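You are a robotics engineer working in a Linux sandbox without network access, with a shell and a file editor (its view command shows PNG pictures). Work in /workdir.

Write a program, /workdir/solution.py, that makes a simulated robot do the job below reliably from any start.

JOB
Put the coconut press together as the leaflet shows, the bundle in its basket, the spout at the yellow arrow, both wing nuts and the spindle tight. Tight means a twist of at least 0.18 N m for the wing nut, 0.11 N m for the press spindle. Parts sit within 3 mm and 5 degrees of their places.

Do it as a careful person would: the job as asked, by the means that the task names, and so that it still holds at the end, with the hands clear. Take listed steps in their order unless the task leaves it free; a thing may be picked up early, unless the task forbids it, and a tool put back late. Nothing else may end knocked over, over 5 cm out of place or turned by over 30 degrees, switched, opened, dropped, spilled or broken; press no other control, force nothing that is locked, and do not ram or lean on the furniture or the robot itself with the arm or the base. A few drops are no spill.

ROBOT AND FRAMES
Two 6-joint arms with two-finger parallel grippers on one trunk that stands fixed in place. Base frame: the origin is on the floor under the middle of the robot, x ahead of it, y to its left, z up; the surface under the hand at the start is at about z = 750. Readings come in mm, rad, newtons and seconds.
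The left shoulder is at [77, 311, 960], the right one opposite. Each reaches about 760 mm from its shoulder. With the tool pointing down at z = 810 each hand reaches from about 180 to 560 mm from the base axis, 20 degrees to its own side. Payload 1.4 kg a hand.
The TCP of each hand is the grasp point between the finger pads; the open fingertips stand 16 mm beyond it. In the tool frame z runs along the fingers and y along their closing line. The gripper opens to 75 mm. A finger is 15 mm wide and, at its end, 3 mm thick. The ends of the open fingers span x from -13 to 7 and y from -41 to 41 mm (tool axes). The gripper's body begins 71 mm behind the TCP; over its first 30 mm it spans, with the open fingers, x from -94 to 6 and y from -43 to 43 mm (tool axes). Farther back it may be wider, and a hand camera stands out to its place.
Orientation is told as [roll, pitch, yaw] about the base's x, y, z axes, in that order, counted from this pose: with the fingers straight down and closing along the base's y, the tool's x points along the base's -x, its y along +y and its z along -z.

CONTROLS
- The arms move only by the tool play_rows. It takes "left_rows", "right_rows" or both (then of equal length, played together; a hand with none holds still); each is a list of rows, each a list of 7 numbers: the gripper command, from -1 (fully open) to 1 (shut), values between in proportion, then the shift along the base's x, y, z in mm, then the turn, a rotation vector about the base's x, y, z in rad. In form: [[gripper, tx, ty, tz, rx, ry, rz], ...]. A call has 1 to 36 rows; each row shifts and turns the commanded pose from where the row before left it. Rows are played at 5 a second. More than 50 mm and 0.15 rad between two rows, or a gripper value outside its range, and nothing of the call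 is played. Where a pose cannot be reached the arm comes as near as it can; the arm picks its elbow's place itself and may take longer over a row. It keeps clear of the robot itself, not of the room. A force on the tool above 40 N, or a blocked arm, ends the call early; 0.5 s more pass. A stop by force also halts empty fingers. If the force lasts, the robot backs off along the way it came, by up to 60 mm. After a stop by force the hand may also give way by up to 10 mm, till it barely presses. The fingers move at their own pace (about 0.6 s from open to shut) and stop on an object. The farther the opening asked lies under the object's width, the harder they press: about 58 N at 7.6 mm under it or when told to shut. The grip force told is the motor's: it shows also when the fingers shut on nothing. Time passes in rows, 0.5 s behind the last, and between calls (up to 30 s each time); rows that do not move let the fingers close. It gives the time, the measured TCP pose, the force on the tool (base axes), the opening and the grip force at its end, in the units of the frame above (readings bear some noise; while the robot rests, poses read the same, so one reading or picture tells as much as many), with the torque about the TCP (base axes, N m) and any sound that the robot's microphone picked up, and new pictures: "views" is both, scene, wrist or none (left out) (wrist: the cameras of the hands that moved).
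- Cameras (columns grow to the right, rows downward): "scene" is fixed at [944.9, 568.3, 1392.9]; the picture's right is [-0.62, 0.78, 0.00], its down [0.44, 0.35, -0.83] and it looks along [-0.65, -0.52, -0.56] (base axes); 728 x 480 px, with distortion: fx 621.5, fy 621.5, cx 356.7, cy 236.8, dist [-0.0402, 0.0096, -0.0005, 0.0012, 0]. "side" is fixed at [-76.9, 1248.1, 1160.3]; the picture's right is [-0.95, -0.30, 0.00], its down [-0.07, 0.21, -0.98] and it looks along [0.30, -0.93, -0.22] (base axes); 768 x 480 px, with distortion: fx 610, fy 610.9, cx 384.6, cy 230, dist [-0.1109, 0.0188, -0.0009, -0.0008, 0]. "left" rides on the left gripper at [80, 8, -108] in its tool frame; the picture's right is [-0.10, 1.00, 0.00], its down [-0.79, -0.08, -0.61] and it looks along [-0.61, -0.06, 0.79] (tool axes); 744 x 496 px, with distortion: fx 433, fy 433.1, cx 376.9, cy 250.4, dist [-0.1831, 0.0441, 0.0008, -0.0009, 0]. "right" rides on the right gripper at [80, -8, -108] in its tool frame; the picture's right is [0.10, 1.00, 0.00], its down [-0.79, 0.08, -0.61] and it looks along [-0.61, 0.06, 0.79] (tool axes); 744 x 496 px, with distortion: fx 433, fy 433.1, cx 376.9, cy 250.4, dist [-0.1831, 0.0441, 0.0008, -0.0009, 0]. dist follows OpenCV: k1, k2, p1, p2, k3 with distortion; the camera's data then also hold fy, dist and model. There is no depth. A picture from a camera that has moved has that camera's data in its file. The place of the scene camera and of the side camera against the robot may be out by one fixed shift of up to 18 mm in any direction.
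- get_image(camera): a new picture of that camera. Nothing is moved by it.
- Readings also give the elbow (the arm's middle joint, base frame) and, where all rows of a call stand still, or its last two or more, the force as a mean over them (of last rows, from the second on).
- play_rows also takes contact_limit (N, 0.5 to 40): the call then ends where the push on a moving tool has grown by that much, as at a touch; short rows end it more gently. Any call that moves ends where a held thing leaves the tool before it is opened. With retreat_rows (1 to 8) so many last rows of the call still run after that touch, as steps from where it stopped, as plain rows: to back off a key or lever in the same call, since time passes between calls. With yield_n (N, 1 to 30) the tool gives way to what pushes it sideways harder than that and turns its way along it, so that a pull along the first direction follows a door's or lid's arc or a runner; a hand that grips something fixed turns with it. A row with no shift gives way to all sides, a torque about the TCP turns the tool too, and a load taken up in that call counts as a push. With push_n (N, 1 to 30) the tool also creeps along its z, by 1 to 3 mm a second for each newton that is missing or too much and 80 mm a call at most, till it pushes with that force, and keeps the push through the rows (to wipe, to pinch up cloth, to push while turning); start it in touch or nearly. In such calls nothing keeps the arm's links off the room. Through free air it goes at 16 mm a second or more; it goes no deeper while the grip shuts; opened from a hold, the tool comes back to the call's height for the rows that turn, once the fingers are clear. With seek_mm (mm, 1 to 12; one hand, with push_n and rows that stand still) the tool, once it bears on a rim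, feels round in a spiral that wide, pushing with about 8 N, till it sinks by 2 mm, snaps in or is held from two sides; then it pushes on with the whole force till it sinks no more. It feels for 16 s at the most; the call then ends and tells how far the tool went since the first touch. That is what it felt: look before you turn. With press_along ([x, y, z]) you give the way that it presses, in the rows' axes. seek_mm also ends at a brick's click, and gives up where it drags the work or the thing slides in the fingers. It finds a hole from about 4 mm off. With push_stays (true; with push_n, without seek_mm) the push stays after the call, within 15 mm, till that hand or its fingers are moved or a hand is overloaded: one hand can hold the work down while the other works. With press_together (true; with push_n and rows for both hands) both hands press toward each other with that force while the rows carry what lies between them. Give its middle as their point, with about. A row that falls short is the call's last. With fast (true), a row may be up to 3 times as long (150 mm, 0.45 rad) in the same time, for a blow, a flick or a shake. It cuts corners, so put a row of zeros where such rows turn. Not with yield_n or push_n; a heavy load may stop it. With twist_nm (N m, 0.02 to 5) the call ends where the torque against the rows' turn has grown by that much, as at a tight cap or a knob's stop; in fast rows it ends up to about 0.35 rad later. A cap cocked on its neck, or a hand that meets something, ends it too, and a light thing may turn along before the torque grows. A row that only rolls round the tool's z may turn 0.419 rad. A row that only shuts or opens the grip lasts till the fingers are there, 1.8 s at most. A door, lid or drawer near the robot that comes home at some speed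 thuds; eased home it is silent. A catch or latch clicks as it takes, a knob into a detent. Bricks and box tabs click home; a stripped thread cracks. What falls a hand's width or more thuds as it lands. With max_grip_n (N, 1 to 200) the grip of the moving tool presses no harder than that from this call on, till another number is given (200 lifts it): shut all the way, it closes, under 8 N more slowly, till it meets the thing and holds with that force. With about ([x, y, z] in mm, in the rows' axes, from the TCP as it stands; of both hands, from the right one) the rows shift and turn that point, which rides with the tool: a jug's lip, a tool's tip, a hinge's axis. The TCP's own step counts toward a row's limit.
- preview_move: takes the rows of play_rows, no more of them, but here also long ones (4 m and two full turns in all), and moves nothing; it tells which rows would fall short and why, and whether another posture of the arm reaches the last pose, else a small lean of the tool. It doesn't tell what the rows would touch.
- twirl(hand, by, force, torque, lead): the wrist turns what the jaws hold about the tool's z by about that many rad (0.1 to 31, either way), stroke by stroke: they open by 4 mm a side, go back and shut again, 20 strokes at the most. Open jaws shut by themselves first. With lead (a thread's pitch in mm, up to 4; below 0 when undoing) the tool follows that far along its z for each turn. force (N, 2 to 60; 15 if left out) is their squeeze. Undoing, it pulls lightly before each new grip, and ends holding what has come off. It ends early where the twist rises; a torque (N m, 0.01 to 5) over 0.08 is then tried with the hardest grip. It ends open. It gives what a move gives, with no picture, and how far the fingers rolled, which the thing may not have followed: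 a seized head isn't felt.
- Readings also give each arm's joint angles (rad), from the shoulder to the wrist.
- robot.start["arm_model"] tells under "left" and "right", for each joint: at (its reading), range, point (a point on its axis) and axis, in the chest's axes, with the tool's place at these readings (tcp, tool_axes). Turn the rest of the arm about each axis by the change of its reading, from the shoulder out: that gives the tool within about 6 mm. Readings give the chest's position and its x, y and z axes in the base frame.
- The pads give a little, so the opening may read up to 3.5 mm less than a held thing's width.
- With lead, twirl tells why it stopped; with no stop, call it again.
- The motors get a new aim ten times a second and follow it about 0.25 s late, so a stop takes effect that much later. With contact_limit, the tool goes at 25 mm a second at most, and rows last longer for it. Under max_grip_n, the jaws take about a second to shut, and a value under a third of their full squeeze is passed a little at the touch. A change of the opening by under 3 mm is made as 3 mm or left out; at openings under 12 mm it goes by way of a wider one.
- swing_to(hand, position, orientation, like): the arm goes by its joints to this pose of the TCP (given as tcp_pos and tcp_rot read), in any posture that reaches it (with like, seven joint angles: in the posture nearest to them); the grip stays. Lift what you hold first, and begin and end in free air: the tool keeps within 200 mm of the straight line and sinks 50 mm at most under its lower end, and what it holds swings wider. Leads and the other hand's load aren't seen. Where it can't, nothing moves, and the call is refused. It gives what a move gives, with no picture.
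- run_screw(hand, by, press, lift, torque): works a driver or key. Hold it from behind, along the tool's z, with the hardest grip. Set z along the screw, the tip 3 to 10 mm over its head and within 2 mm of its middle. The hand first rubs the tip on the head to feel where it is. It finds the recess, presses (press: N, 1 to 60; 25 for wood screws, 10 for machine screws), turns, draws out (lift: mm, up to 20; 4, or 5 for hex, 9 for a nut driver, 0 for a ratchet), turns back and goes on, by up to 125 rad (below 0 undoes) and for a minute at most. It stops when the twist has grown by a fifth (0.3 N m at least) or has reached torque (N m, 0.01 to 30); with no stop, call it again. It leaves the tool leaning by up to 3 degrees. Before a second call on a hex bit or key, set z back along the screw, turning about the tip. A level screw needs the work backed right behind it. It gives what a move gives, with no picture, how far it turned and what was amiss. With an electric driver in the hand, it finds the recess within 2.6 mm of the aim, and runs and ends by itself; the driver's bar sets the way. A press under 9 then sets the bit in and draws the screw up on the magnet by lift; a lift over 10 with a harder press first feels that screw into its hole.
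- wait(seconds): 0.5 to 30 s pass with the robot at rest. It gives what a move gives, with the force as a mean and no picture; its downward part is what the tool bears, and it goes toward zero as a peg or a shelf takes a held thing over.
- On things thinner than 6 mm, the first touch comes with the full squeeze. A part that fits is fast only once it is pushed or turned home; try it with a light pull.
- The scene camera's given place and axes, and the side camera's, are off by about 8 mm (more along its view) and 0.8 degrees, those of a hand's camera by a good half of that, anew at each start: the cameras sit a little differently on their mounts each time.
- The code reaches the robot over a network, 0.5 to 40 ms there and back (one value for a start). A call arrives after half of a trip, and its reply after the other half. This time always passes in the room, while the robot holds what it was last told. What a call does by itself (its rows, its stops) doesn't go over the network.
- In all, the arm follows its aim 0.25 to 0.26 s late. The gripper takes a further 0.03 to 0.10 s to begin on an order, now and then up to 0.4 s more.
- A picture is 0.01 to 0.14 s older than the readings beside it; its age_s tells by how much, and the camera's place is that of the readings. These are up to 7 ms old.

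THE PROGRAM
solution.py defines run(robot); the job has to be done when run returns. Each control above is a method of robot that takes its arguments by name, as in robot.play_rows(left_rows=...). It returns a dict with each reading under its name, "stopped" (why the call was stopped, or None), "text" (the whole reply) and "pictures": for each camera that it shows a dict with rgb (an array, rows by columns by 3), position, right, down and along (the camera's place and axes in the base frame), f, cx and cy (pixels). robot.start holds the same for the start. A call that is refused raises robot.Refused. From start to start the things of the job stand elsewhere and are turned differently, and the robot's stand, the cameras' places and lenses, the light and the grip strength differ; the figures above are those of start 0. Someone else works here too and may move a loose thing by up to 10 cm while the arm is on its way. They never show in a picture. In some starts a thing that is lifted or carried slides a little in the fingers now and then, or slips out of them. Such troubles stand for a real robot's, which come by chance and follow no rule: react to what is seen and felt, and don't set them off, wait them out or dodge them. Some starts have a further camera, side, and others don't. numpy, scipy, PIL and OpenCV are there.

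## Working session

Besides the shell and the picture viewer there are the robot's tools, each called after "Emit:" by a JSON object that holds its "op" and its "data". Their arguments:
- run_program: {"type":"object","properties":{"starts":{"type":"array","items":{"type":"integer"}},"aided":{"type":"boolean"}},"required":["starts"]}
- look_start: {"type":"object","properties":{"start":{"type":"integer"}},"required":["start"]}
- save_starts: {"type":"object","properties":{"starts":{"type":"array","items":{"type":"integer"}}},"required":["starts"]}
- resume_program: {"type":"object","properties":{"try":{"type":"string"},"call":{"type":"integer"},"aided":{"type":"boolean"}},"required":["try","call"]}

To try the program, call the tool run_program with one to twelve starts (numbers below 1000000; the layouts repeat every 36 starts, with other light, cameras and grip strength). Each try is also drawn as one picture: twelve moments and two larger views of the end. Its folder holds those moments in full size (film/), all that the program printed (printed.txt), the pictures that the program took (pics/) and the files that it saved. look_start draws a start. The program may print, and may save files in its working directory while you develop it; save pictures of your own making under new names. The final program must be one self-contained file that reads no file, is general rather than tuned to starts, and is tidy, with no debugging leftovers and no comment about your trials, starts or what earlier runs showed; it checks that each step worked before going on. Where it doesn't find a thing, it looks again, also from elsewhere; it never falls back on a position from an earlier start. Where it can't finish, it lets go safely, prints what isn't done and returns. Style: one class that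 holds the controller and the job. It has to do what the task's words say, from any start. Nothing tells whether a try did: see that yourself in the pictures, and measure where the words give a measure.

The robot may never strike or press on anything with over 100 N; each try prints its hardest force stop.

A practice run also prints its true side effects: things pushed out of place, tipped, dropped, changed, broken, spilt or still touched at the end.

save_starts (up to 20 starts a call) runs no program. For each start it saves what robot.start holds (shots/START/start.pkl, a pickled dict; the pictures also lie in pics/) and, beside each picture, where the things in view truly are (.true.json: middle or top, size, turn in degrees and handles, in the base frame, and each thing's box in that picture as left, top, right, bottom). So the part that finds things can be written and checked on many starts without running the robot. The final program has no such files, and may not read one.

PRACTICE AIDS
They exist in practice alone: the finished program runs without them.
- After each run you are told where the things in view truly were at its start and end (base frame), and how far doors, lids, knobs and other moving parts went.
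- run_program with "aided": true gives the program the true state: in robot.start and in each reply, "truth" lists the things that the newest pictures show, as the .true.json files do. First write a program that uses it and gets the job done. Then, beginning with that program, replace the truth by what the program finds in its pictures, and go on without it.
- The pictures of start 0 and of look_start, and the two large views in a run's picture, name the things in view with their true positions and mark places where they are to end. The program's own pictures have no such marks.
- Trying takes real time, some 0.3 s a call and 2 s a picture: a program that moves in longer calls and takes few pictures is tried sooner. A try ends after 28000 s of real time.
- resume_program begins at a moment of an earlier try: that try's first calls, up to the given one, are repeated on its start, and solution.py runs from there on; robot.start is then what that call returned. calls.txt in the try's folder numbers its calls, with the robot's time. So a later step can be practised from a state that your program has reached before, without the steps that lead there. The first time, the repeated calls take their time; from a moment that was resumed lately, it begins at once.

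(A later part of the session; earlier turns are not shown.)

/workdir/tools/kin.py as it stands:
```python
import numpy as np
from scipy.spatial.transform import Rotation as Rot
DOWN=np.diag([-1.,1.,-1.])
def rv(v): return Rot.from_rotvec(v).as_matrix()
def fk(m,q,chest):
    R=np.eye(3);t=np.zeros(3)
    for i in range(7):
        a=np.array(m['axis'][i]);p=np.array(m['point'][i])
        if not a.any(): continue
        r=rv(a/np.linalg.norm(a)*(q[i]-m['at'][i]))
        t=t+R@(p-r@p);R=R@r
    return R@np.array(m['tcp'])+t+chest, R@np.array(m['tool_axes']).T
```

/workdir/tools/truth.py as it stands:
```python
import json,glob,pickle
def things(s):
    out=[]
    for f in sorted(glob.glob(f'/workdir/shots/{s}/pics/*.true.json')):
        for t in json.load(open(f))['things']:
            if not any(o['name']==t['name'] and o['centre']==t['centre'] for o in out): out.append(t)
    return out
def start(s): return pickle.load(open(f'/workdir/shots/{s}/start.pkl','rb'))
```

View /workdir/tmp/a.png

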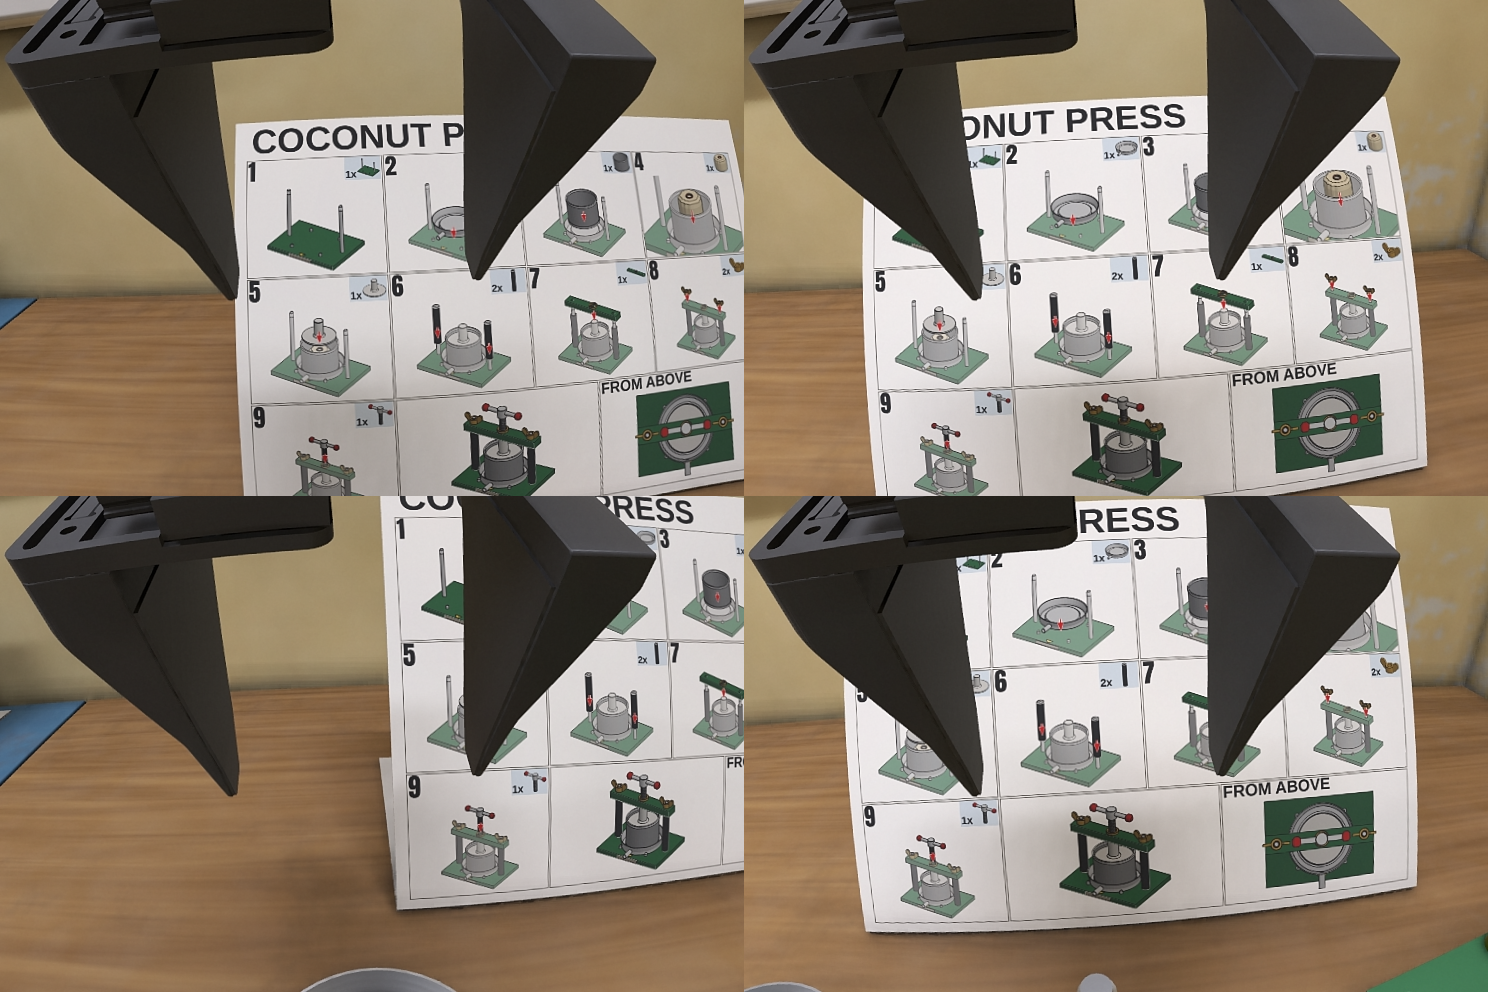

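View /workdir/tmp/b.png

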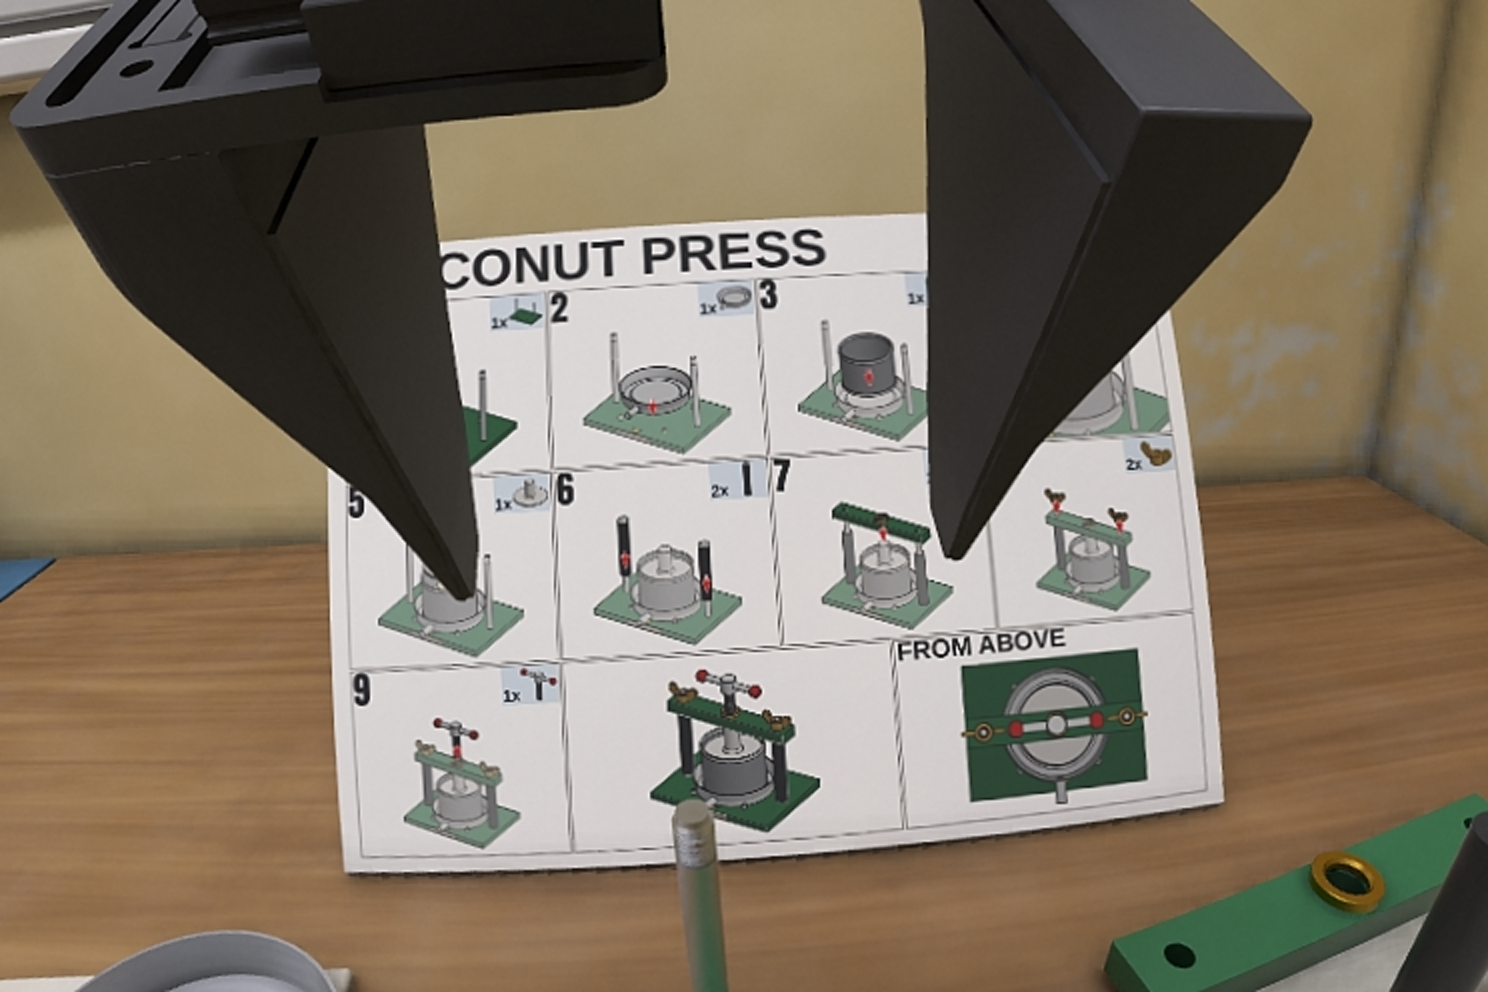

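```bash
cd /workdir; cat > tools/lib0.py <<'E'
import numpy as np, pickle, time
from scipy.spatial.transform import Rotation as Rot
np.set_printoptions(precision=3,suppress=True,linewidth=200)
DOWN=np.diag([-1.,1.,-1.])
def R_of(rpy): return Rot.from_euler('xyz',rpy).as_matrix()@DOWN
def rpy_of(R): return Rot.from_matrix(R@DOWN).as_euler('xyz')
def rv(v): return Rot.from_rotvec(v).as_matrix()
def logr(R): return Rot.from_matrix(R).as_rotvec()
def Rx(a): c,s=np.cos(a),np.sin(a); return np.array([[1,0,0],[0,c,-s],[0,s,c]])
def Ry(a): c,s=np.cos(a),np.sin(a); return np.array([[c,0,s],[0,1,0],[-s,0,c]])
def Rz(a): c,s=np.cos(a),np.sin(a); return np.array([[c,-s,0],[s,c,0],[0,0,1]])
def T_(R=np.eye(3),p=(0,0,0)):
    T=np.eye(4);T[:3,:3]=R;T[:3,3]=p;return T
inv=np.linalg.inv
SIDE={'left':1,'right':-1}
LO=np.array([-2.58,-1.535,.035,-1.535,.035,-2.059]);HI=np.array([3.01,2.059,3.054,1.535,3.106,2.059])
FORE=np.hypot(245,60);BEND=np.arctan2(60,245)
def fk(h,q):
    s=SIDE[h]
    R=Rz(-s*q[0]);p=np.array([60,300*s,960.])+R@[20,0,0]
    R=R@Ry(q[1]);p=p+R@[0,0,264]
    R=R@Ry(q[2]-np.pi/2);p=p+R@[245,0,60]
    R=R@Ry(q[3]-np.pi/2);p=p+R@[0,0,-74.05]
    R=R@Rx(s*(q[4]-np.pi/2))@Rz(s*q[5]);p=p+R@[-43.95,0,-166.3]
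    return T_(R@DOWN,p)
def ik(h,T):
    s=SIDE[h];R=T[:3,:3]@DOWN
    W=T[:3,3]-R@[-43.95,0,-166.3]-[60,300*s,960]
    a=np.arctan2(W[1],W[0]);M=Rz(-a)@R
    roll=np.arcsin(np.clip(-M[1,2],-1,1));pitch=np.arctan2(M[0,2],M[2,2]);spin=np.arctan2(M[1,0],M[1,1])
    x=np.hypot(W[0],W[1])-20+74.05*np.sin(pitch);z=W[2]+74.05*np.cos(pitch)
    c=(x*x+z*z-264**2-FORE**2)/(2*264*FORE)
    if abs(c)>1: return None
    e=np.arccos(c)
    q1=np.arctan2(x,z)-np.arctan2(FORE*np.sin(e),264+FORE*c);q2=e+BEND
    return np.array([-s*a,q1,q2,pitch-q1-q2+np.pi,np.pi/2+s*roll,s*spin])
def ok(q,m=.02): return q is not None and (q>LO+m).all() and (q<HI-m).all()
CAM={'left':T_(np.array([[-.0968,.9953,0],[-.7865,-.0765,-.6128],[-.6099,-.0593,.7902]]).T,[80,8,-108]),'right':T_(np.array([[.0968,.9953,0],[-.7865,.0765,-.6128],[-.6099,.0593,.7902]]).T,[80,-8,-108])}
class C:
    def __init__(s,robot):
        s.r=robot; s.o=robot.start; s.log=[]
        s.cmd={h:s.pose(h) for h in SIDE}; s.g={h:-1 for h in SIDE}; s.keep('start')
    def pose(s,h): return T_(R_of(s.o[h+'_tcp_rot']),s.o[h+'_tcp_pos'])
    def q(s,h): return np.delete(s.o[h+'_joint angles'],2)
    def keep(s,tag):
        o={k:v for k,v in s.o.items()};o['tag']=tag;o['cmd']={h:s.cmd[h].copy() for h in SIDE};s.log.append(o)
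    def save(s): pickle.dump(s.log,open('log.pkl','wb'))
    def move(s,h,T,views='none',step=35,still=2,tag='',**kw):
        T0=s.cmd[h];g=s.g[h]
        w=logr(T[:3,:3]@T0[:3,:3].T);d=T[:3,3]-T0[:3,3]
        n=int(max(np.linalg.norm(d)/step,np.linalg.norm(w)/.14))+1
        rows=[[g,*(d/n),*(w/n)]]*n+[[g,0,0,0,0,0,0]]*still
        s.o=s.r.play_rows(**{h+'_rows':[[float(x) for x in r] for r in rows]},views=views,**kw)
        s.cmd[h]=T.copy(); s.keep(tag)
        if s.o['stopped']: print('STOP',s.o['stopped'])
    def jmove(s,h,q,views='none',still=2,tag='',**kw):
        q0=ik(h,s.cmd[h]);g=s.g[h]
        for n in range(1,200):
            Ts=[fk(h,q0+(q-q0)*i/n) for i in range(n+1)]
            rows=np.array([[g,*(b[:3,3]-a[:3,3]),*logr(b[:3,:3]@a[:3,:3].T)] for a,b in zip(Ts,Ts[1:])])
            if np.linalg.norm(rows[:,1:4],axis=1).max()<40 and np.linalg.norm(rows[:,4:],axis=1).max()<.145: break
        rows=rows.tolist()+[[g,0,0,0,0,0,0]]*still
        for i in range(0,len(rows),36):
            s.o=s.r.play_rows(**{h+'_rows':rows[i:i+36]},views=views if i+36>=len(rows) else 'none',**kw)
            if s.o['stopped']: print('STOP',s.o['stopped'])
        s.cmd[h]=Ts[-1]; s.keep(tag)
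    def grip(s,h,g,n=4,views='none',tag='',**kw):
        s.g[h]=g;s.o=s.r.play_rows(**{h+'_rows':[[g,0,0,0,0,0,0]]*n},views=views,**kw);s.keep(tag)
    def view(s,h,p,yaw,pitch,dist,up=.25,tag=''):
        R=R_of([0,pitch,yaw]);Tc=T_(R)@CAM[h]
        d=Tc[:3,:3]@[0,-up,1];d/=np.linalg.norm(d)
        T=T_(R,np.array(p)-dist*d-Tc[:3,3]);q=ik(h,T)
        if not ok(q): print('unreachable',tag,q);return
        print(tag,T[:3,3])
        s.jmove(h,q,'wrist',tag=tag)
    def truth(s,name): return [t for t in s.o['truth'] if name in t['name']]
E
cat > tools/e1.py <<'E'
def run(robot):
    c=C(robot)
    P=lambda n,i=0:c.log[0]['truth'] and [t for t in c.log[0]['truth'] if n in t['name']][i]['centre']
    c.view('left',P('plate'),0,.1,220,tag='plate')
    c.view('left',P('bundle'),0,.5,200,tag='bundle')
    c.view('left',P('basket'),0,.2,240,tag='basket')
    c.view('left',P('pan'),-.3,.1,240,tag='pan')
    c.view('left',P('pan'),-.8,-.2,240,tag='pan2')
    c.view('left',P('pan'),-.8,0,340,tag='pan3')
    b=np.array(P('base'))-[0,0,50]
    for y,p,d in [(-.5,0,360),(-1.2,0,360),(-1.2,.3,330),(0,.2,350),(.7,.1,350),(-2,0,360)]:
        c.view('left',b,y,p,d,tag='base')
    c.jmove('left',ik('left',T_(DOWN,[300,350,1000])))
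    c.view('right',P('nut',1),0,.1,190,tag='nut')
    c.view('right',P('nut',1),1.2,-.2,150,up=.1,tag='nut')
    c.view('right',P('nut',0),1.2,.3,170,tag='nut')
    c.view('right',P('nut',0),0,.3,300,tag='nut')
    c.view('right',P('spindle'),0,.2,280,tag='spindle')
    c.view('right',P('spindle'),-.5,.1,190,tag='spindle')
    c.view('right',P('spindle'),-.5,.1,290,tag='spindle')
    c.view('right',np.array(P('tube'))+[0,0,57],0,.1,200,tag='tube')
    c.view('right',np.array(P('tube'))+[0,0,57],0,0,260,tag='tube')
    for y,p,d in [(.5,0,360),(1.2,0,360),(1.8,.2,340),(0,.2,350),(-.7,.1,350),(2.3,0,360)]:
        c.view('right',b,y,p,d,tag='base')
    c.save()
E
cat tools/lib0.py tools/e1.py > solution.py; cd tools; python3 -c "
from lib0 import *
from truth import *
for s in range(3):
    d=start(s)
    for h in SIDE:
        T=T_(R_of(d[h+'_tcp_rot']),d[h+'_tcp_pos']);print(ik(h,T)-np.delete(d[h+'_joint angles'],2))
        p=d['pictures'][h];Tc=T_(np.array([p['right'],p['down'],p['along']]).T,p['position']);m=d['arm_model'][h]
        np.set_printoptions(precision=4)
        print((inv(T_(np.array(m['tool_axes']).T,np.array(m['tcp'])+[0,0,960]))@Tc)[:3].ravel())
q=np.array([.3,.5,1.2,.7,2.0,-1.]);print(ik('left',fk('left',q)),ik('right',fk('right',q)))
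import kin
for h in SIDE: print(kin.fk(d['arm_model'][h],np.insert(q,2,0),np.array([0,0,960]))[0],fk(h,q)[:3,3])
"
```

```text
[ 0.001  0.     0.    -0.    -0.001  0.001]
[  -0.0968   -0.7872   -0.609    80.6421    0.9953   -0.0761   -0.06      7.9194    0.001    -0.612     0.7909 -106.3195]
[-0.0011  0.0011 -0.0013  0.0001 -0.0003  0.0008]
[   0.0982   -0.7872   -0.6089   80.4659    0.9952    0.0778    0.06     -8.4664    0.0001   -0.6119    0.791  -108.6479]
[-0.0004 -0.0012  0.0011  0.0002 -0.0005 -0.0004]
[  -0.0962   -0.7864   -0.6102   79.6129    0.9954   -0.0761   -0.059     7.3113   -0.       -0.613     0.7901 -106.7127]
[0.0014 0.0007 0.0004 0.0008 0.0015 0.0013]
[   0.0988   -0.7863   -0.6098   78.9768    0.9952    0.0783    0.0604   -7.9359    0.0002   -0.6127    0.7903 -108.5056]
[ 0.0002 -0.0004 -0.0004  0.001   0.001   0.0002]
[  -0.0978   -0.7874   -0.6086   80.4243    0.9952   -0.0781   -0.059     8.7045   -0.0012   -0.6114    0.7914 -106.7689]
[-0.0001 -0.0003 -0.0012 -0.0002 -0.0012 -0.0011]
[   0.0971   -0.7875   -0.6086   80.5414    0.9953    0.0761    0.0603   -7.737    -0.0012   -0.6115    0.7912 -108.6825]
[ 0.3  0.5  1.2  0.7  2.  -1. ] [ 0.3  0.5  1.2  0.7  2.  -1. ]
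[ 588.5673  244.2055 1048.8131] [ 588.6069  244.1238 1048.8138]
[ 588.5214 -244.2036 1048.8605] [ 588.6069 -244.1238 1048.8138]
```

Emit:
{"op": "run_program", "data": {"starts": [0], "aided": true}}

```text
start 0: the program ran to its end; ended at 23 s after 11 calls; force stops 0; side effects: none; picture: runs/004_start0/film.png
truly, at the start (base frame, mm): press base middle [390.0, 26.0, 830.0], turned 18.0 degrees; spouted drip pan middle [469.0, 241.0, 770.0], turned -70.0 degrees; punched press basket middle [294.0, 282.0, 795.0], turned 101.0 degrees; grated coconut bundle middle [225.0, 395.0, 784.0], turned -132.0 degrees; pressing plate middle [405.0, 471.0, 783.0], turned 98.0 degrees; spacer tube middle [461.0, -179.0, 815.0], turned -83.0 degrees; spacer tube middle [469.0, -239.0, 815.0], turned -83.0 degrees; cross beam middle [527.0, -202.0, 770.0], turned -79.0 degrees; wing nut middle [269.0, -248.0, 770.0], turned -149.0 degrees; wing nut middle [280.0, -373.0, 770.0], turned 165.0 degrees; press spindle middle [454.0, -357.0, 769.0], turned 51.0 degrees; coconut press parts board middle [384.0, 326.0, 754.0], turned -86.0 degrees; coconut press parts board middle [383.0, -275.0, 769.0], turned -83.0 degrees
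truly, at the end (base frame, mm): press base middle [390.0, 26.0, 830.0], turned 18.0 degrees; spouted drip pan middle [469.0, 241.0, 770.0], turned -70.0 degrees; punched press basket middle [294.0, 282.0, 795.0], turned 101.0 degrees; grated coconut bundle middle [225.0, 395.0, 784.0], turned -132.0 degrees; pressing plate middle [405.0, 471.0, 783.0], turned 98.0 degrees; spacer tube middle [461.0, -179.0, 815.0], turned -83.0 degrees; spacer tube middle [468.0, -239.0, 815.0], turned -82.0 degrees; cross beam middle [527.0, -202.0, 770.0], turned -79.0 degrees; wing nut middle [269.0, -248.0, 770.0], turned -149.0 degrees; wing nut middle [280.0, -373.0, 770.0], turned 165.0 degrees; press spindle middle [454.0, -357.0, 769.0], turned 51.0 degrees; coconut press parts board middle [383.0, -275.0, 769.0], turned -83.0 degrees; coconut press parts board middle [384.0, 326.0, 754.0], turned -86.0 degrees
plate [406.152 471.575 876.712]
bundle [260.816 394.795 849.957]
basket [300.279 283.354 907.663]
pan [464.624 243.771 882.727]
pan2 [443.435 269.267 876.215]
pan3 [433.527 285.063 973.192]
unreachable base [0.688 0.571 1.001 1.57  1.571 0.188]
unreachable base [ 0.656  0.607  0.943  1.591  1.571 -0.544]
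unreachable base None
unreachable base None
unreachable base [0.641 0.682 0.858 1.624 1.473 1.34 ]
unreachable base [ 0.643  0.704  0.781  1.656  1.571 -1.357]
nut [ 279.379 -247.406  835.191]
nut [ 267.605 -250.787  788.853]
unreachable nut None
unreachable nut None
unreachable spindle [-0.127  0.964  0.7    1.676  1.596 -0.125]
spindle [ 463.394 -361.454  834.191]
spindle [ 434.533 -350.129  929.263]
unreachable tube None
unreachable tube [0.275 0.76  0.682 1.7   1.571 0.275]
unreachable base [0.779 0.807 0.599 1.735 1.571 0.279]
unreachable base [ 0.748  0.869  0.484  1.788  1.571 -0.452]
unreachable base None
unreachable base None
unreachable base None
unreachable base None
```

```bash
cd /workdir; cat > tools/mont.py <<'E'
import cv2,numpy as np,sys
def mont(ims,out,cols=2,scale=1.0):
    ims=[cv2.resize(i,None,fx=scale,fy=scale,interpolation=cv2.INTER_AREA if scale<1 else cv2.INTER_CUBIC) for i in ims]
    H=max(i.shape[0] for i in ims);W=max(i.shape[1] for i in ims)
    cols=min(cols,len(ims));rows=-(-len(ims)//cols);o=np.zeros((rows*H,cols*W,3),np.uint8)
    for k,i in enumerate(ims): o[k//cols*H:k//cols*H+i.shape[0],k%cols*W:k%cols*W+i.shape[1]]=i
    cv2.imwrite(out,o)
if __name__=='__main__':
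    ims=[]
    for f in sys.argv[4:]:
        i=cv2.imread(f);cv2.putText(i,f.split('/')[-1],(5,20),0,.7,(255,0,255),2);ims.append(i)
    mont(ims,sys.argv[1],int(sys.argv[2]),float(sys.argv[3]))
E
ls runs/004_start0/pics/*.png | tr '\n' ' '; python3 tools/mont.py tmp/a.png 2 1 $(ls runs/004_start0/pics/*left.png | tail -n 6); python3 tools/mont.py tmp/b.png 2 1 $(ls runs/004_start0/pics/*right.png | tail -n 4)
```

```text
runs/004_start0/pics/000_left.png runs/004_start0/pics/000_right.png runs/004_start0/pics/000_scene.png runs/004_start0/pics/000_side.png runs/004_start0/pics/001_left.png runs/004_start0/pics/002_left.png runs/004_start0/pics/003_left.png runs/004_start0/pics/005_left.png runs/004_start0/pics/006_left.png runs/004_start0/pics/007_left.png runs/004_start0/pics/010_right.png runs/004_start0/pics/011_right.png runs/004_start0/pics/013_right.png runs/004_start0/pics/014_right.png 
```

View /workdir/tmp/a.png

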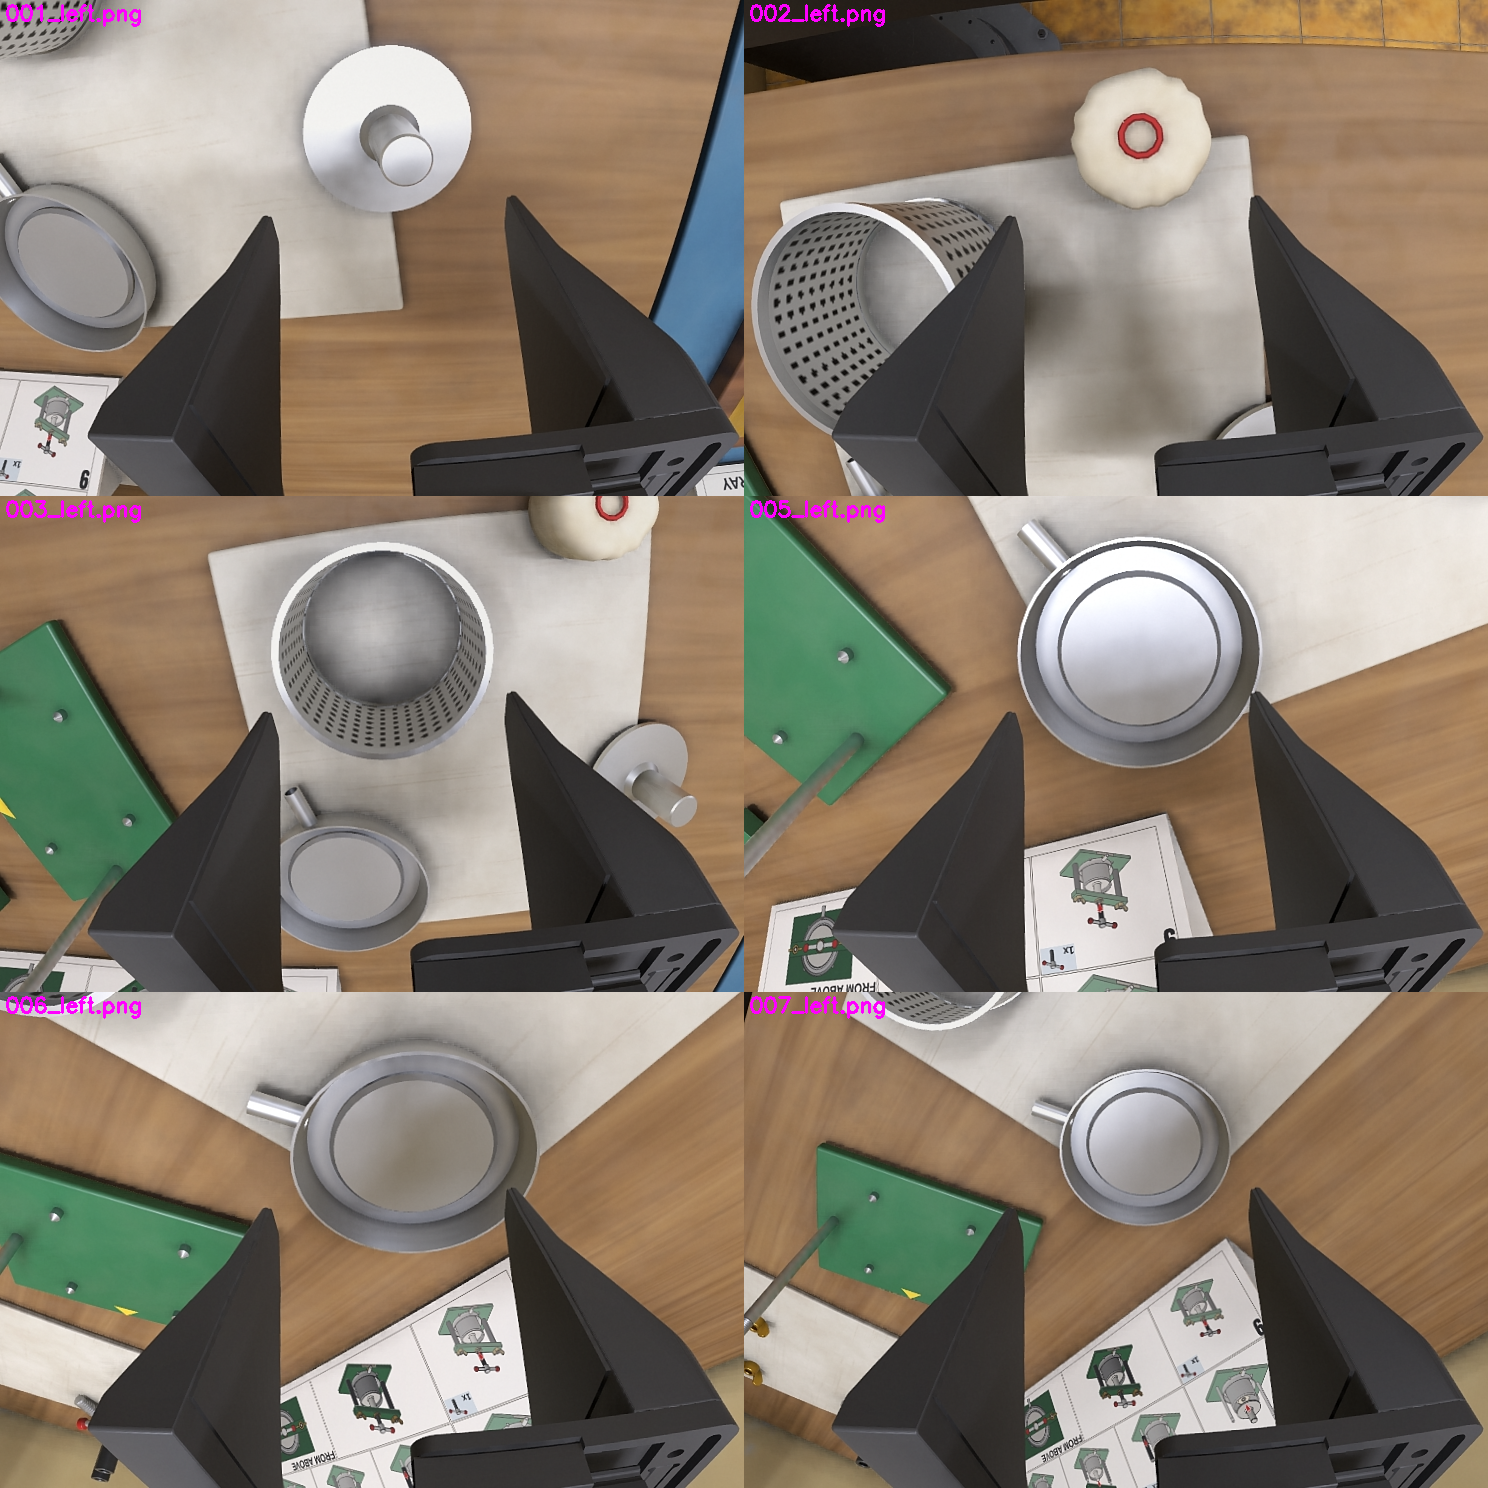

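View /workdir/tmp/b.png

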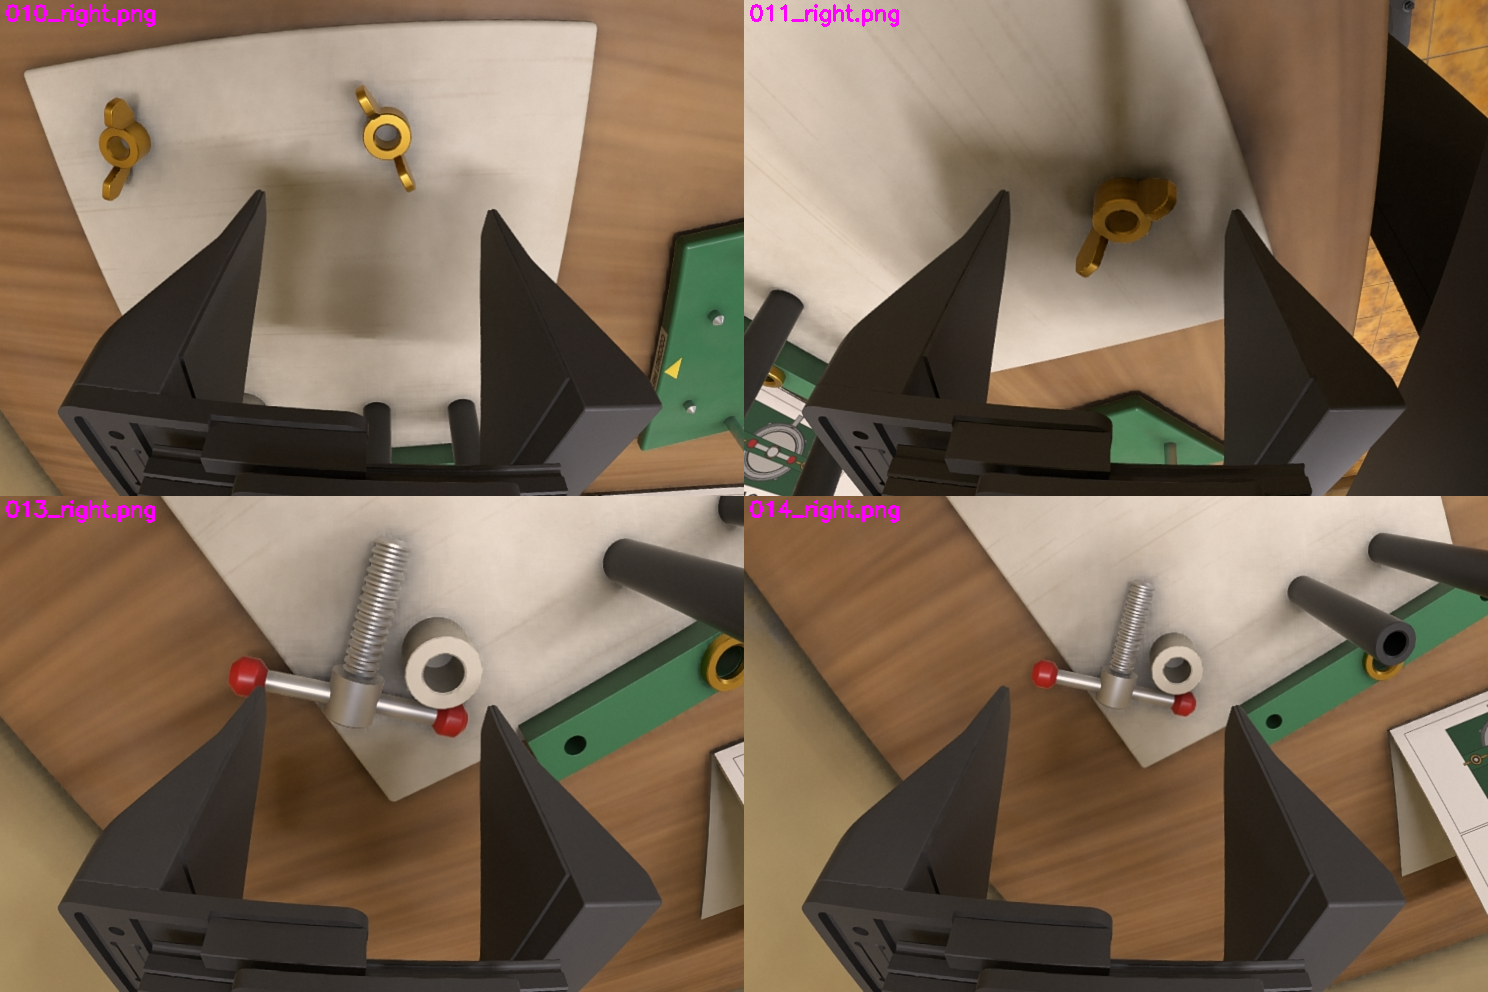

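```bash
cd /workdir/tools; python3 -c "
from lib0 import *
from truth import *
print('radial TCP range from j1 axis; yaw aligned; rows z, cols pitch')
for z in (760,800,850,900,930,960,1000,1050,1100):
    o=[]
    for p in (.3,0,-.15,-.3,-.5,-.8,-1.1,-1.4):
        r=[r for r in range(60,800,5) if ok(ik('left',T_(R_of([0,p,0]),[60+r,300,z])),.01)]
        o.append('%3d-%3d'%(min(r),max(r)) if r else '   -   ')
    print(z,' '.join(o))
print('radii: base L,R | pan basket bundle plate | tubes beam nuts spindle')
for s in range(36):
    T=things(s);R=lambda n,y:[int(np.hypot(t['centre'][0]-60,t['centre'][1]-y)) for t in T if n in t['name']]
    print(s,R('base',300),R('base',-300),'|',R('pan',300),R('basket',300),R('bundle',300),R('plate',300),'|',R('tube',-300),R('beam',-300),R('wing',-300),R('spindle',-300),[t['centre'][:2] for t in T if 'board' in t['name']])
"
```

```text
radial TCP range from j1 axis; yaw aligned; rows z, cols pitch
760  60-415  60-490  90-525 130-560 180-610 250-675 345-725 510-750
800  60-405  60-485  60-520  80-555 150-605 245-675 305-730 480-760
850  60-385  60-470  60-510  60-545  60-595 140-670 295-725 420-760
900  60-345  60-450  60-490  60-530  60-580 120-655 195-720 335-765
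930  60-310  60-430  60-480  60-515  60-570 100-645 180-715 320-760
960  60-260  60-405  60-460  60-500  60-555  90-635 165-705 275-755
1000    -    100-350  80-420  65-475  60-535  90-615 135-690 215-750
1050    -       -    165-335 115-425  85-500  90-585 130-670 180-735
1100    -       -       -    250-290 135-445  90-550 130-640 160-710
radii: base L,R | pan basket bundle plate | tubes beam nuts spindle
0 [428] [463] | [413] [234] [190] [385] | [418, 413] [477] [215, 231] [398] [[384.0, 326.0], [383.0, -275.0]]
1 [445] [398] | [347] [245] [189] [296] | [361, 355] [231] [235, 139] [424] [[324.0, -328.0], [336.0, 315.0]]
2 [377] [474] | [425] [244] [248] [429] | [473, 455] [346] [267, 260] [461] [[397.0, 392.0], [409.0, -206.0]]
3 [571] [454] | [472] [303] [260] [406] | [446, 448] [346] [224, 320] [434] [[412.0, -383.0], [427.0, 192.0]]
4 [494] [443] | [416] [232] [161] [327] | [441, 436] [332] [217, 216] [471] [[402.0, -355.0], [369.0, 264.0]]
5 [473] [563] | [481] [283] [326] [500] | [546, 527] [321] [300, 293] [454] [[472.0, 386.0], [479.0, -189.0]]
6 [560] [419] | [487] [318] [247] [469] | [459, 469] [411] [214, 335] [567] [[453.0, 174.0], [429.0, -423.0]]
7 [511] [552] | [448] [249] [249] [428] | [454, 445] [339] [279, 253] [528] [[414.0, -280.0], [422.0, 331.0]]
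8 [498] [599] | [563] [325] [379] [498] | [597, 586] [453] [439, 317] [538] [[521.0, 410.0], [547.0, -216.0]]
9 [467] [460] | [463] [307] [257] [402] | [461, 451] [220] [397, 257] [510] [[450.0, 271.0], [418.0, -337.0]]
10 [535] [501] | [522] [347] [354] [480] | [559, 555] [378] [283, 324] [545] [[526.0, 314.0], [525.0, -311.0]]
11 [442] [416] | [391] [211] [211] [351] | [401, 404] [312] [183, 255] [473] [[383.0, 332.0], [376.0, -354.0]]
12 [431] [338] | [369] [238] [186] [307] | [363, 363] [226] [154, 268] [361] [[329.0, -367.0], [356.0, 280.0]]
13 [451] [522] | [376] [173] [219] [352] | [431, 411] [303] [213, 214] [472] [[373.0, -243.0], [370.0, 357.0]]
14 [391] [456] | [376] [183] [281] [386] | [409, 401] [296] [354, 219] [462] [[371.0, -286.0], [363.0, 346.0]]
15 [422] [571] | [512] [337] [396] [492] | [528, 504] [397] [307, 346] [494] [[509.0, 367.0], [447.0, -161.0]]
16 [700] [342] | [716] [533] [538] [719] | [303, 299] [313] [249] [312] [[188.0, -468.0]]
17 [331] [482] | [455] [177] [288] [406] | [459, 433] [347] [294, 238] [477] [[380.0, -184.0], [375.0, 387.0]]
18 [479] [531] | [529] [309] [295] [471] | [527, 517] [387] [336, 357] [451] [[482.0, 376.0], [486.0, -299.0]]
19 [600] [537] | [493] [342] [305] [433] | [517, 507] [462] [291, 308] [401] [[473.0, -349.0], [482.0, 279.0]]
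20 [466] [567] | [470] [231] [335] [461] | [485, 467] [387] [254, 293] [538] [[425.0, 403.0], [428.0, -229.0]]
21 [493] [536] | [486] [313] [300] [544] | [507, 496] [457] [293, 310] [540] [[490.0, 335.0], [464.0, -275.0]]
22 [621] [435] | [570] [386] [306] [538] | [498, 510] [452] [307, 388] [613] [[469.0, -438.0], [486.0, 148.0]]
23 [558] [568] | [462] [282] [338] [456] | [519, 508] [349] [353, 290] [502] [[476.0, 322.0], [475.0, -262.0]]
24 [481] [372] | [386] [217] [292] [418] | [378, 384] [363] [233, 214] [466] [[352.0, -386.0], [367.0, 237.0]]
25 [450] [456] | [401] [252] [181] [367] | [407, 395] [287] [263, 304] [436] [[396.0, 320.0], [362.0, -272.0]]
26 [392] [455] | [378] [181] [227] [399] | [431, 421] [279] [151, 249] [455] [[375.0, 337.0], [387.0, -260.0]]
27 [437] [496] | [442] [188] [216] [409] | [403, 400] [305] [174, 257] [465] [[368.0, 355.0], [371.0, -274.0]]
28 [469] [497] | [465] [317] [296] [320] | [452, 437] [329] [385, 206] [482] [[459.0, 330.0], [400.0, -245.0]]
29 [442] [455] | [474] [308] [274] [423] | [499, 482] [374] [262, 288] [479] [[465.0, 284.0], [447.0, -253.0]]
30 [517] [439] | [392] [200] [170] [328] | [390, 390] [289] [199, 357] [480] [[370.0, 223.0], [358.0, -359.0]]
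31 [623] [550] | [494] [381] [301] [484] | [489, 507] [395] [324, 420] [582] [[475.0, 237.0], [481.0, -409.0]]
32 [592] [587] | [509] [318] [316] [446] | [519, 508] [576] [289, 347] [477] [[475.0, 337.0], [475.0, -262.0]]
33 [524] [451] | [478] [309] [295] [421] | [508, 503] [570] [309, 283] [563] [[469.0, -366.0], [466.0, 266.0]]
34 [533] [543] | [480] [252] [325] [461] | [468, 463] [503] [286, 228] [421] [[437.0, 334.0], [433.0, -280.0]]
35 [479] [429] | [457] [280] [306] [407] | [446, 437] [331] [238, 278] [499] [[406.0, -313.0], [444.0, 241.0]]
```

```bash
cd /workdir; cat > tools/e2.py <<'E'
def run(robot):
    c=C(robot)
    b=np.array(c.truth('base')[0]['centre'])-[0,0,50]
    rng=np.random.default_rng(1)
    for h in SIDE:
        c.jmove(h,ik(h,T_(R_of([0,-.2,0]),[330,330*SIDE[h],1020])))
    for h in SIDE:
        s=SIDE[h]
        home=ik(h,c.cmd[h])
        c.jmove(h,ik(h,T_(R_of([0,-1.2,0]),[450,330*s,1100])))
        for g in (-1,-.3,.4,1):
            c.grip(h,g,5,'wrist',tag='grip_'+h)
        c.grip(h,-1)
        c.jmove(h,home)
        n=0
        for _ in range(100000):
            yaw=rng.uniform(-3,3);az=rng.uniform(-3.14,3.14);tilt=rng.uniform(0,.7)
            R=rv(tilt*np.array([np.cos(az),np.sin(az),0]))@R_of([0,0,yaw]);Tc=T_(R)@CAM[h]
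            d=Tc[:3,:3]@[rng.uniform(-.2,.2),-.25,1];d/=np.linalg.norm(d)
            T=T_(R,b-rng.uniform(280,430)*d-Tc[:3,3]);q=ik(h,T)
            if not ok(q,.06) or T[2,3]<965 or d[2]>-.6 or T[0,3]>b[0]+100: continue
            q0=ik(h,c.cmd[h])
            if min(fk(h,q0+(q-q0)*u)[2,3] for u in np.linspace(0,1,12))<955: continue
            c.jmove(h,q,'wrist',tag='base_'+h);n+=1
            if n==18: break
        c.jmove(h,home)
    c.save()
E
cat tools/lib0.py tools/e2.py > solution.py
```

```text
(no output)
```

Emit:
{"op": "run_program", "data": {"starts": [0,1,11], "aided": true}}

```text
start 0: the program ran to its end; ended at 146 s after 54 calls; force stops 0; side effects: none; picture: runs/005_start0/film.png
truly, at the start (base frame, mm): press base middle [390.0, 26.0, 830.0], turned 18.0 degrees; spouted drip pan middle [469.0, 241.0, 770.0], turned -70.0 degrees; punched press basket middle [294.0, 282.0, 795.0], turned 101.0 degrees; grated coconut bundle middle [225.0, 395.0, 784.0], turned -132.0 degrees; pressing plate middle [405.0, 471.0, 783.0], turned 98.0 degrees; spacer tube middle [461.0, -179.0, 815.0], turned -83.0 degrees; spacer tube middle [469.0, -239.0, 815.0], turned -83.0 degrees; cross beam middle [527.0, -202.0, 770.0], turned -79.0 degrees; wing nut middle [269.0, -248.0, 770.0], turned -149.0 degrees; wing nut middle [280.0, -373.0, 770.0], turned 165.0 degrees; press spindle middle [454.0, -357.0, 769.0], turned 51.0 degrees; coconut press parts board middle [384.0, 326.0, 754.0], turned -86.0 degrees; coconut press parts board middle [383.0, -275.0, 769.0], turned -83.0 degrees
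truly, at the end (base frame, mm): press base middle [390.0, 26.0, 830.0], turned 18.0 degrees; spouted drip pan middle [469.0, 241.0, 770.0], turned -70.0 degrees; punched press basket middle [294.0, 282.0, 795.0], turned 101.0 degrees; grated coconut bundle middle [225.0, 395.0, 784.0], turned -132.0 degrees; pressing plate middle [405.0, 471.0, 783.0], turned 98.0 degrees; spacer tube middle [461.0, -179.0, 815.0], turned -83.0 degrees; spacer tube middle [469.0, -239.0, 815.0], turned -83.0 degrees; cross beam middle [527.0, -202.0, 770.0], turned -79.0 degrees; wing nut middle [269.0, -248.0, 770.0], turned -149.0 degrees; wing nut middle [280.0, -373.0, 770.0], turned 165.0 degrees; press spindle middle [454.0, -357.0, 769.0], turned 51.0 degrees; coconut press parts board middle [384.0, 326.0, 754.0], turned -86.0 degrees; coconut press parts board middle [383.0, -275.0, 769.0], turned -83.0 degrees

start 1: the program ran to its end; ended at 159 s after 54 calls; force stops 0; side effects: none; picture: runs/005_start1/film.png
truly, at the start (base frame, mm): press base middle [356.0, -33.0, 830.0], turned -84.0 degrees; spouted drip pan middle [407.0, 287.0, 770.0], turned -151.0 degrees; punched press basket middle [273.0, 178.0, 795.0], turned -81.0 degrees; grated coconut bundle middle [243.0, 351.0, 784.0], turned -161.0 degrees; pressing plate middle [339.0, 399.0, 783.0], turned -81.0 degrees; spacer tube middle [417.0, -246.0, 815.0], turned -92.0 degrees; spacer tube middle [415.0, -306.0, 815.0], turned -92.0 degrees; cross beam middle [230.0, -457.0, 770.0], turned -172.0 degrees; wing nut middle [293.0, -266.0, 770.0], turned 88.0 degrees; wing nut middle [183.0, -366.0, 770.0], turned 52.0 degrees; press spindle middle [484.0, -303.0, 766.0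], turned -68.0 degrees; coconut press parts board middle [324.0, -328.0, 769.0], turned -92.0 degrees; coconut press parts board middle [336.0, 315.0, 754.0], turned -81.0 degrees; coconut press leaflet middle [650.0, 17.0, 883.0], turned -92.0 degrees
truly, at the end (base frame, mm): press base middle [356.0, -33.0, 830.0], turned -84.0 degrees; spouted drip pan middle [407.0, 287.0, 770.0], turned -151.0 degrees; punched press basket middle [273.0, 178.0, 795.0], turned -81.0 degrees; grated coconut bundle middle [243.0, 351.0, 784.0], turned -161.0 degrees; pressing plate middle [339.0, 399.0, 783.0], turned -81.0 degrees; spacer tube middle [417.0, -246.0, 815.0], turned -92.0 degrees; spacer tube middle [415.0, -306.0, 815.0], turned -92.0 degrees; cross beam middle [230.0, -457.0, 770.0], turned -172.0 degrees; wing nut middle [293.0, -266.0, 770.0], turned 88.0 degrees; wing nut middle [183.0, -366.0, 770.0], turned 52.0 degrees; press spindle middle [484.0, -303.0, 766.0], turned -68.0 degrees; coconut press parts board middle [324.0, -328.0, 769.0], turned -92.0 degrees; coconut press parts board middle [336.0, 315.0, 754.0], turned -81.0 degrees

start 11: the program ran to its end; ended at 147 s after 54 calls; force stops 0; side effects: none; picture: runs/005_start11/film.png
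truly, at the start (base frame, mm): press base middle [367.0, -18.0, 830.0], turned 77.0 degrees; spouted drip pan middle [451.0, 297.0, 770.0], turned -157.0 degrees; punched press basket middle [269.0, 271.0, 795.0], turned -77.0 degrees; grated coconut bundle middle [239.0, 412.0, 784.0], turned 161.0 degrees; pressing plate middle [393.0, 414.0, 783.0], turned -87.0 degrees; spacer tube middle [460.0, -263.0, 815.0], turned -86.0 degrees; spacer tube middle [464.0, -323.0, 815.0], turned -86.0 degrees; cross beam middle [352.0, -410.0, 770.0], turned 97.0 degrees; wing nut middle [237.0, -349.0, 770.0], turned 164.0 degrees; wing nut middle [268.0, -449.0, 770.0], turned 152.0 degrees; press spindle middle [518.0, -420.0, 768.0], turned -7.0 degrees; coconut press parts board middle [383.0, 332.0, 754.0], turned -87.0 degrees; coconut press parts board middle [376.0, -354.0, 769.0], turned -86.0 degrees
truly, at the end (base frame, mm): press base middle [367.0, -18.0, 830.0], turned 77.0 degrees; spouted drip pan middle [451.0, 297.0, 770.0], turned -157.0 degrees; punched press basket middle [269.0, 271.0, 795.0], turned -77.0 degrees; grated coconut bundle middle [239.0, 412.0, 784.0], turned 161.0 degrees; pressing plate middle [393.0, 414.0, 783.0], turned -87.0 degrees; spacer tube middle [460.0, -263.0, 815.0], turned -86.0 degrees; spacer tube middle [464.0, -323.0, 815.0], turned -86.0 degrees; cross beam middle [352.0, -410.0, 770.0], turned 97.0 degrees; wing nut middle [237.0, -349.0, 770.0], turned 164.0 degrees; wing nut middle [268.0, -449.0, 770.0], turned 152.0 degrees; press spindle middle [518.0, -420.0, 768.0], turned -7.0 degrees; coconut press parts board middle [376.0, -354.0, 769.0], turned -86.0 degrees; coconut press parts board middle [383.0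, 332.0, 754.0], turned -87.0 degrees
```

```bash
cd /workdir; ls -lt runs | head; df -h . | tail -1; du -sh runs/*
```

```text
total 20
drwxr-xr-x 4 agent agent 4096 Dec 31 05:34 005_start1
drwxr-xr-x 4 agent agent 4096 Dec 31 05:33 005_start11
drwxr-xr-x 4 agent agent 4096 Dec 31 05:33 005_start0
drwxr-xr-x 4 agent agent 4096 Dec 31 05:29 004_start0
drwxr-xr-x 4 agent agent 4096 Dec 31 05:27 003_start0
/dev/vda        252G  1.9G   80G   3% /
9.3M	runs/003_start0
26M	runs/004_start0
77M	runs/005_start0
80M	runs/005_start1
79M	runs/005_start11
```

```bash
cd /workdir; ls runs/005_start0; cat > tools/t.py <<'E'
import pickle,cv2,sys
from mont import mont
L=pickle.load(open('/workdir/runs/005_start0/log.pkl','rb'))
ims=[o['pictures']['left']['rgb'][...,::-1] for o in L if o['tag']=='grip_left']+[o['pictures']['right']['rgb'][...,::-1] for o in L if o['tag']=='grip_right']
print([(o['left_grip_width'],o['right_grip_width']) for o in L if o['tag'].startswith('grip')])
import numpy as np
ims=[(255*(i/255.)**.6).astype(np.uint8)[150:] for i in ims]
mont([ims[i] for i in (0,4,1,5,2,6,3,7)],'/workdir/tmp/a.png')
E
cd tools; python3 t.py
```

```text
calls.txt
film
film.png
log.pkl
pics
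printed.txt
solution.py
[(74.9, 74.9), (49.0, 74.9), (23.2, 74.9), (0.0, 74.9), (74.9, 74.9), (74.9, 49.0), (74.9, 23.2), (74.9, 0.0)]
```

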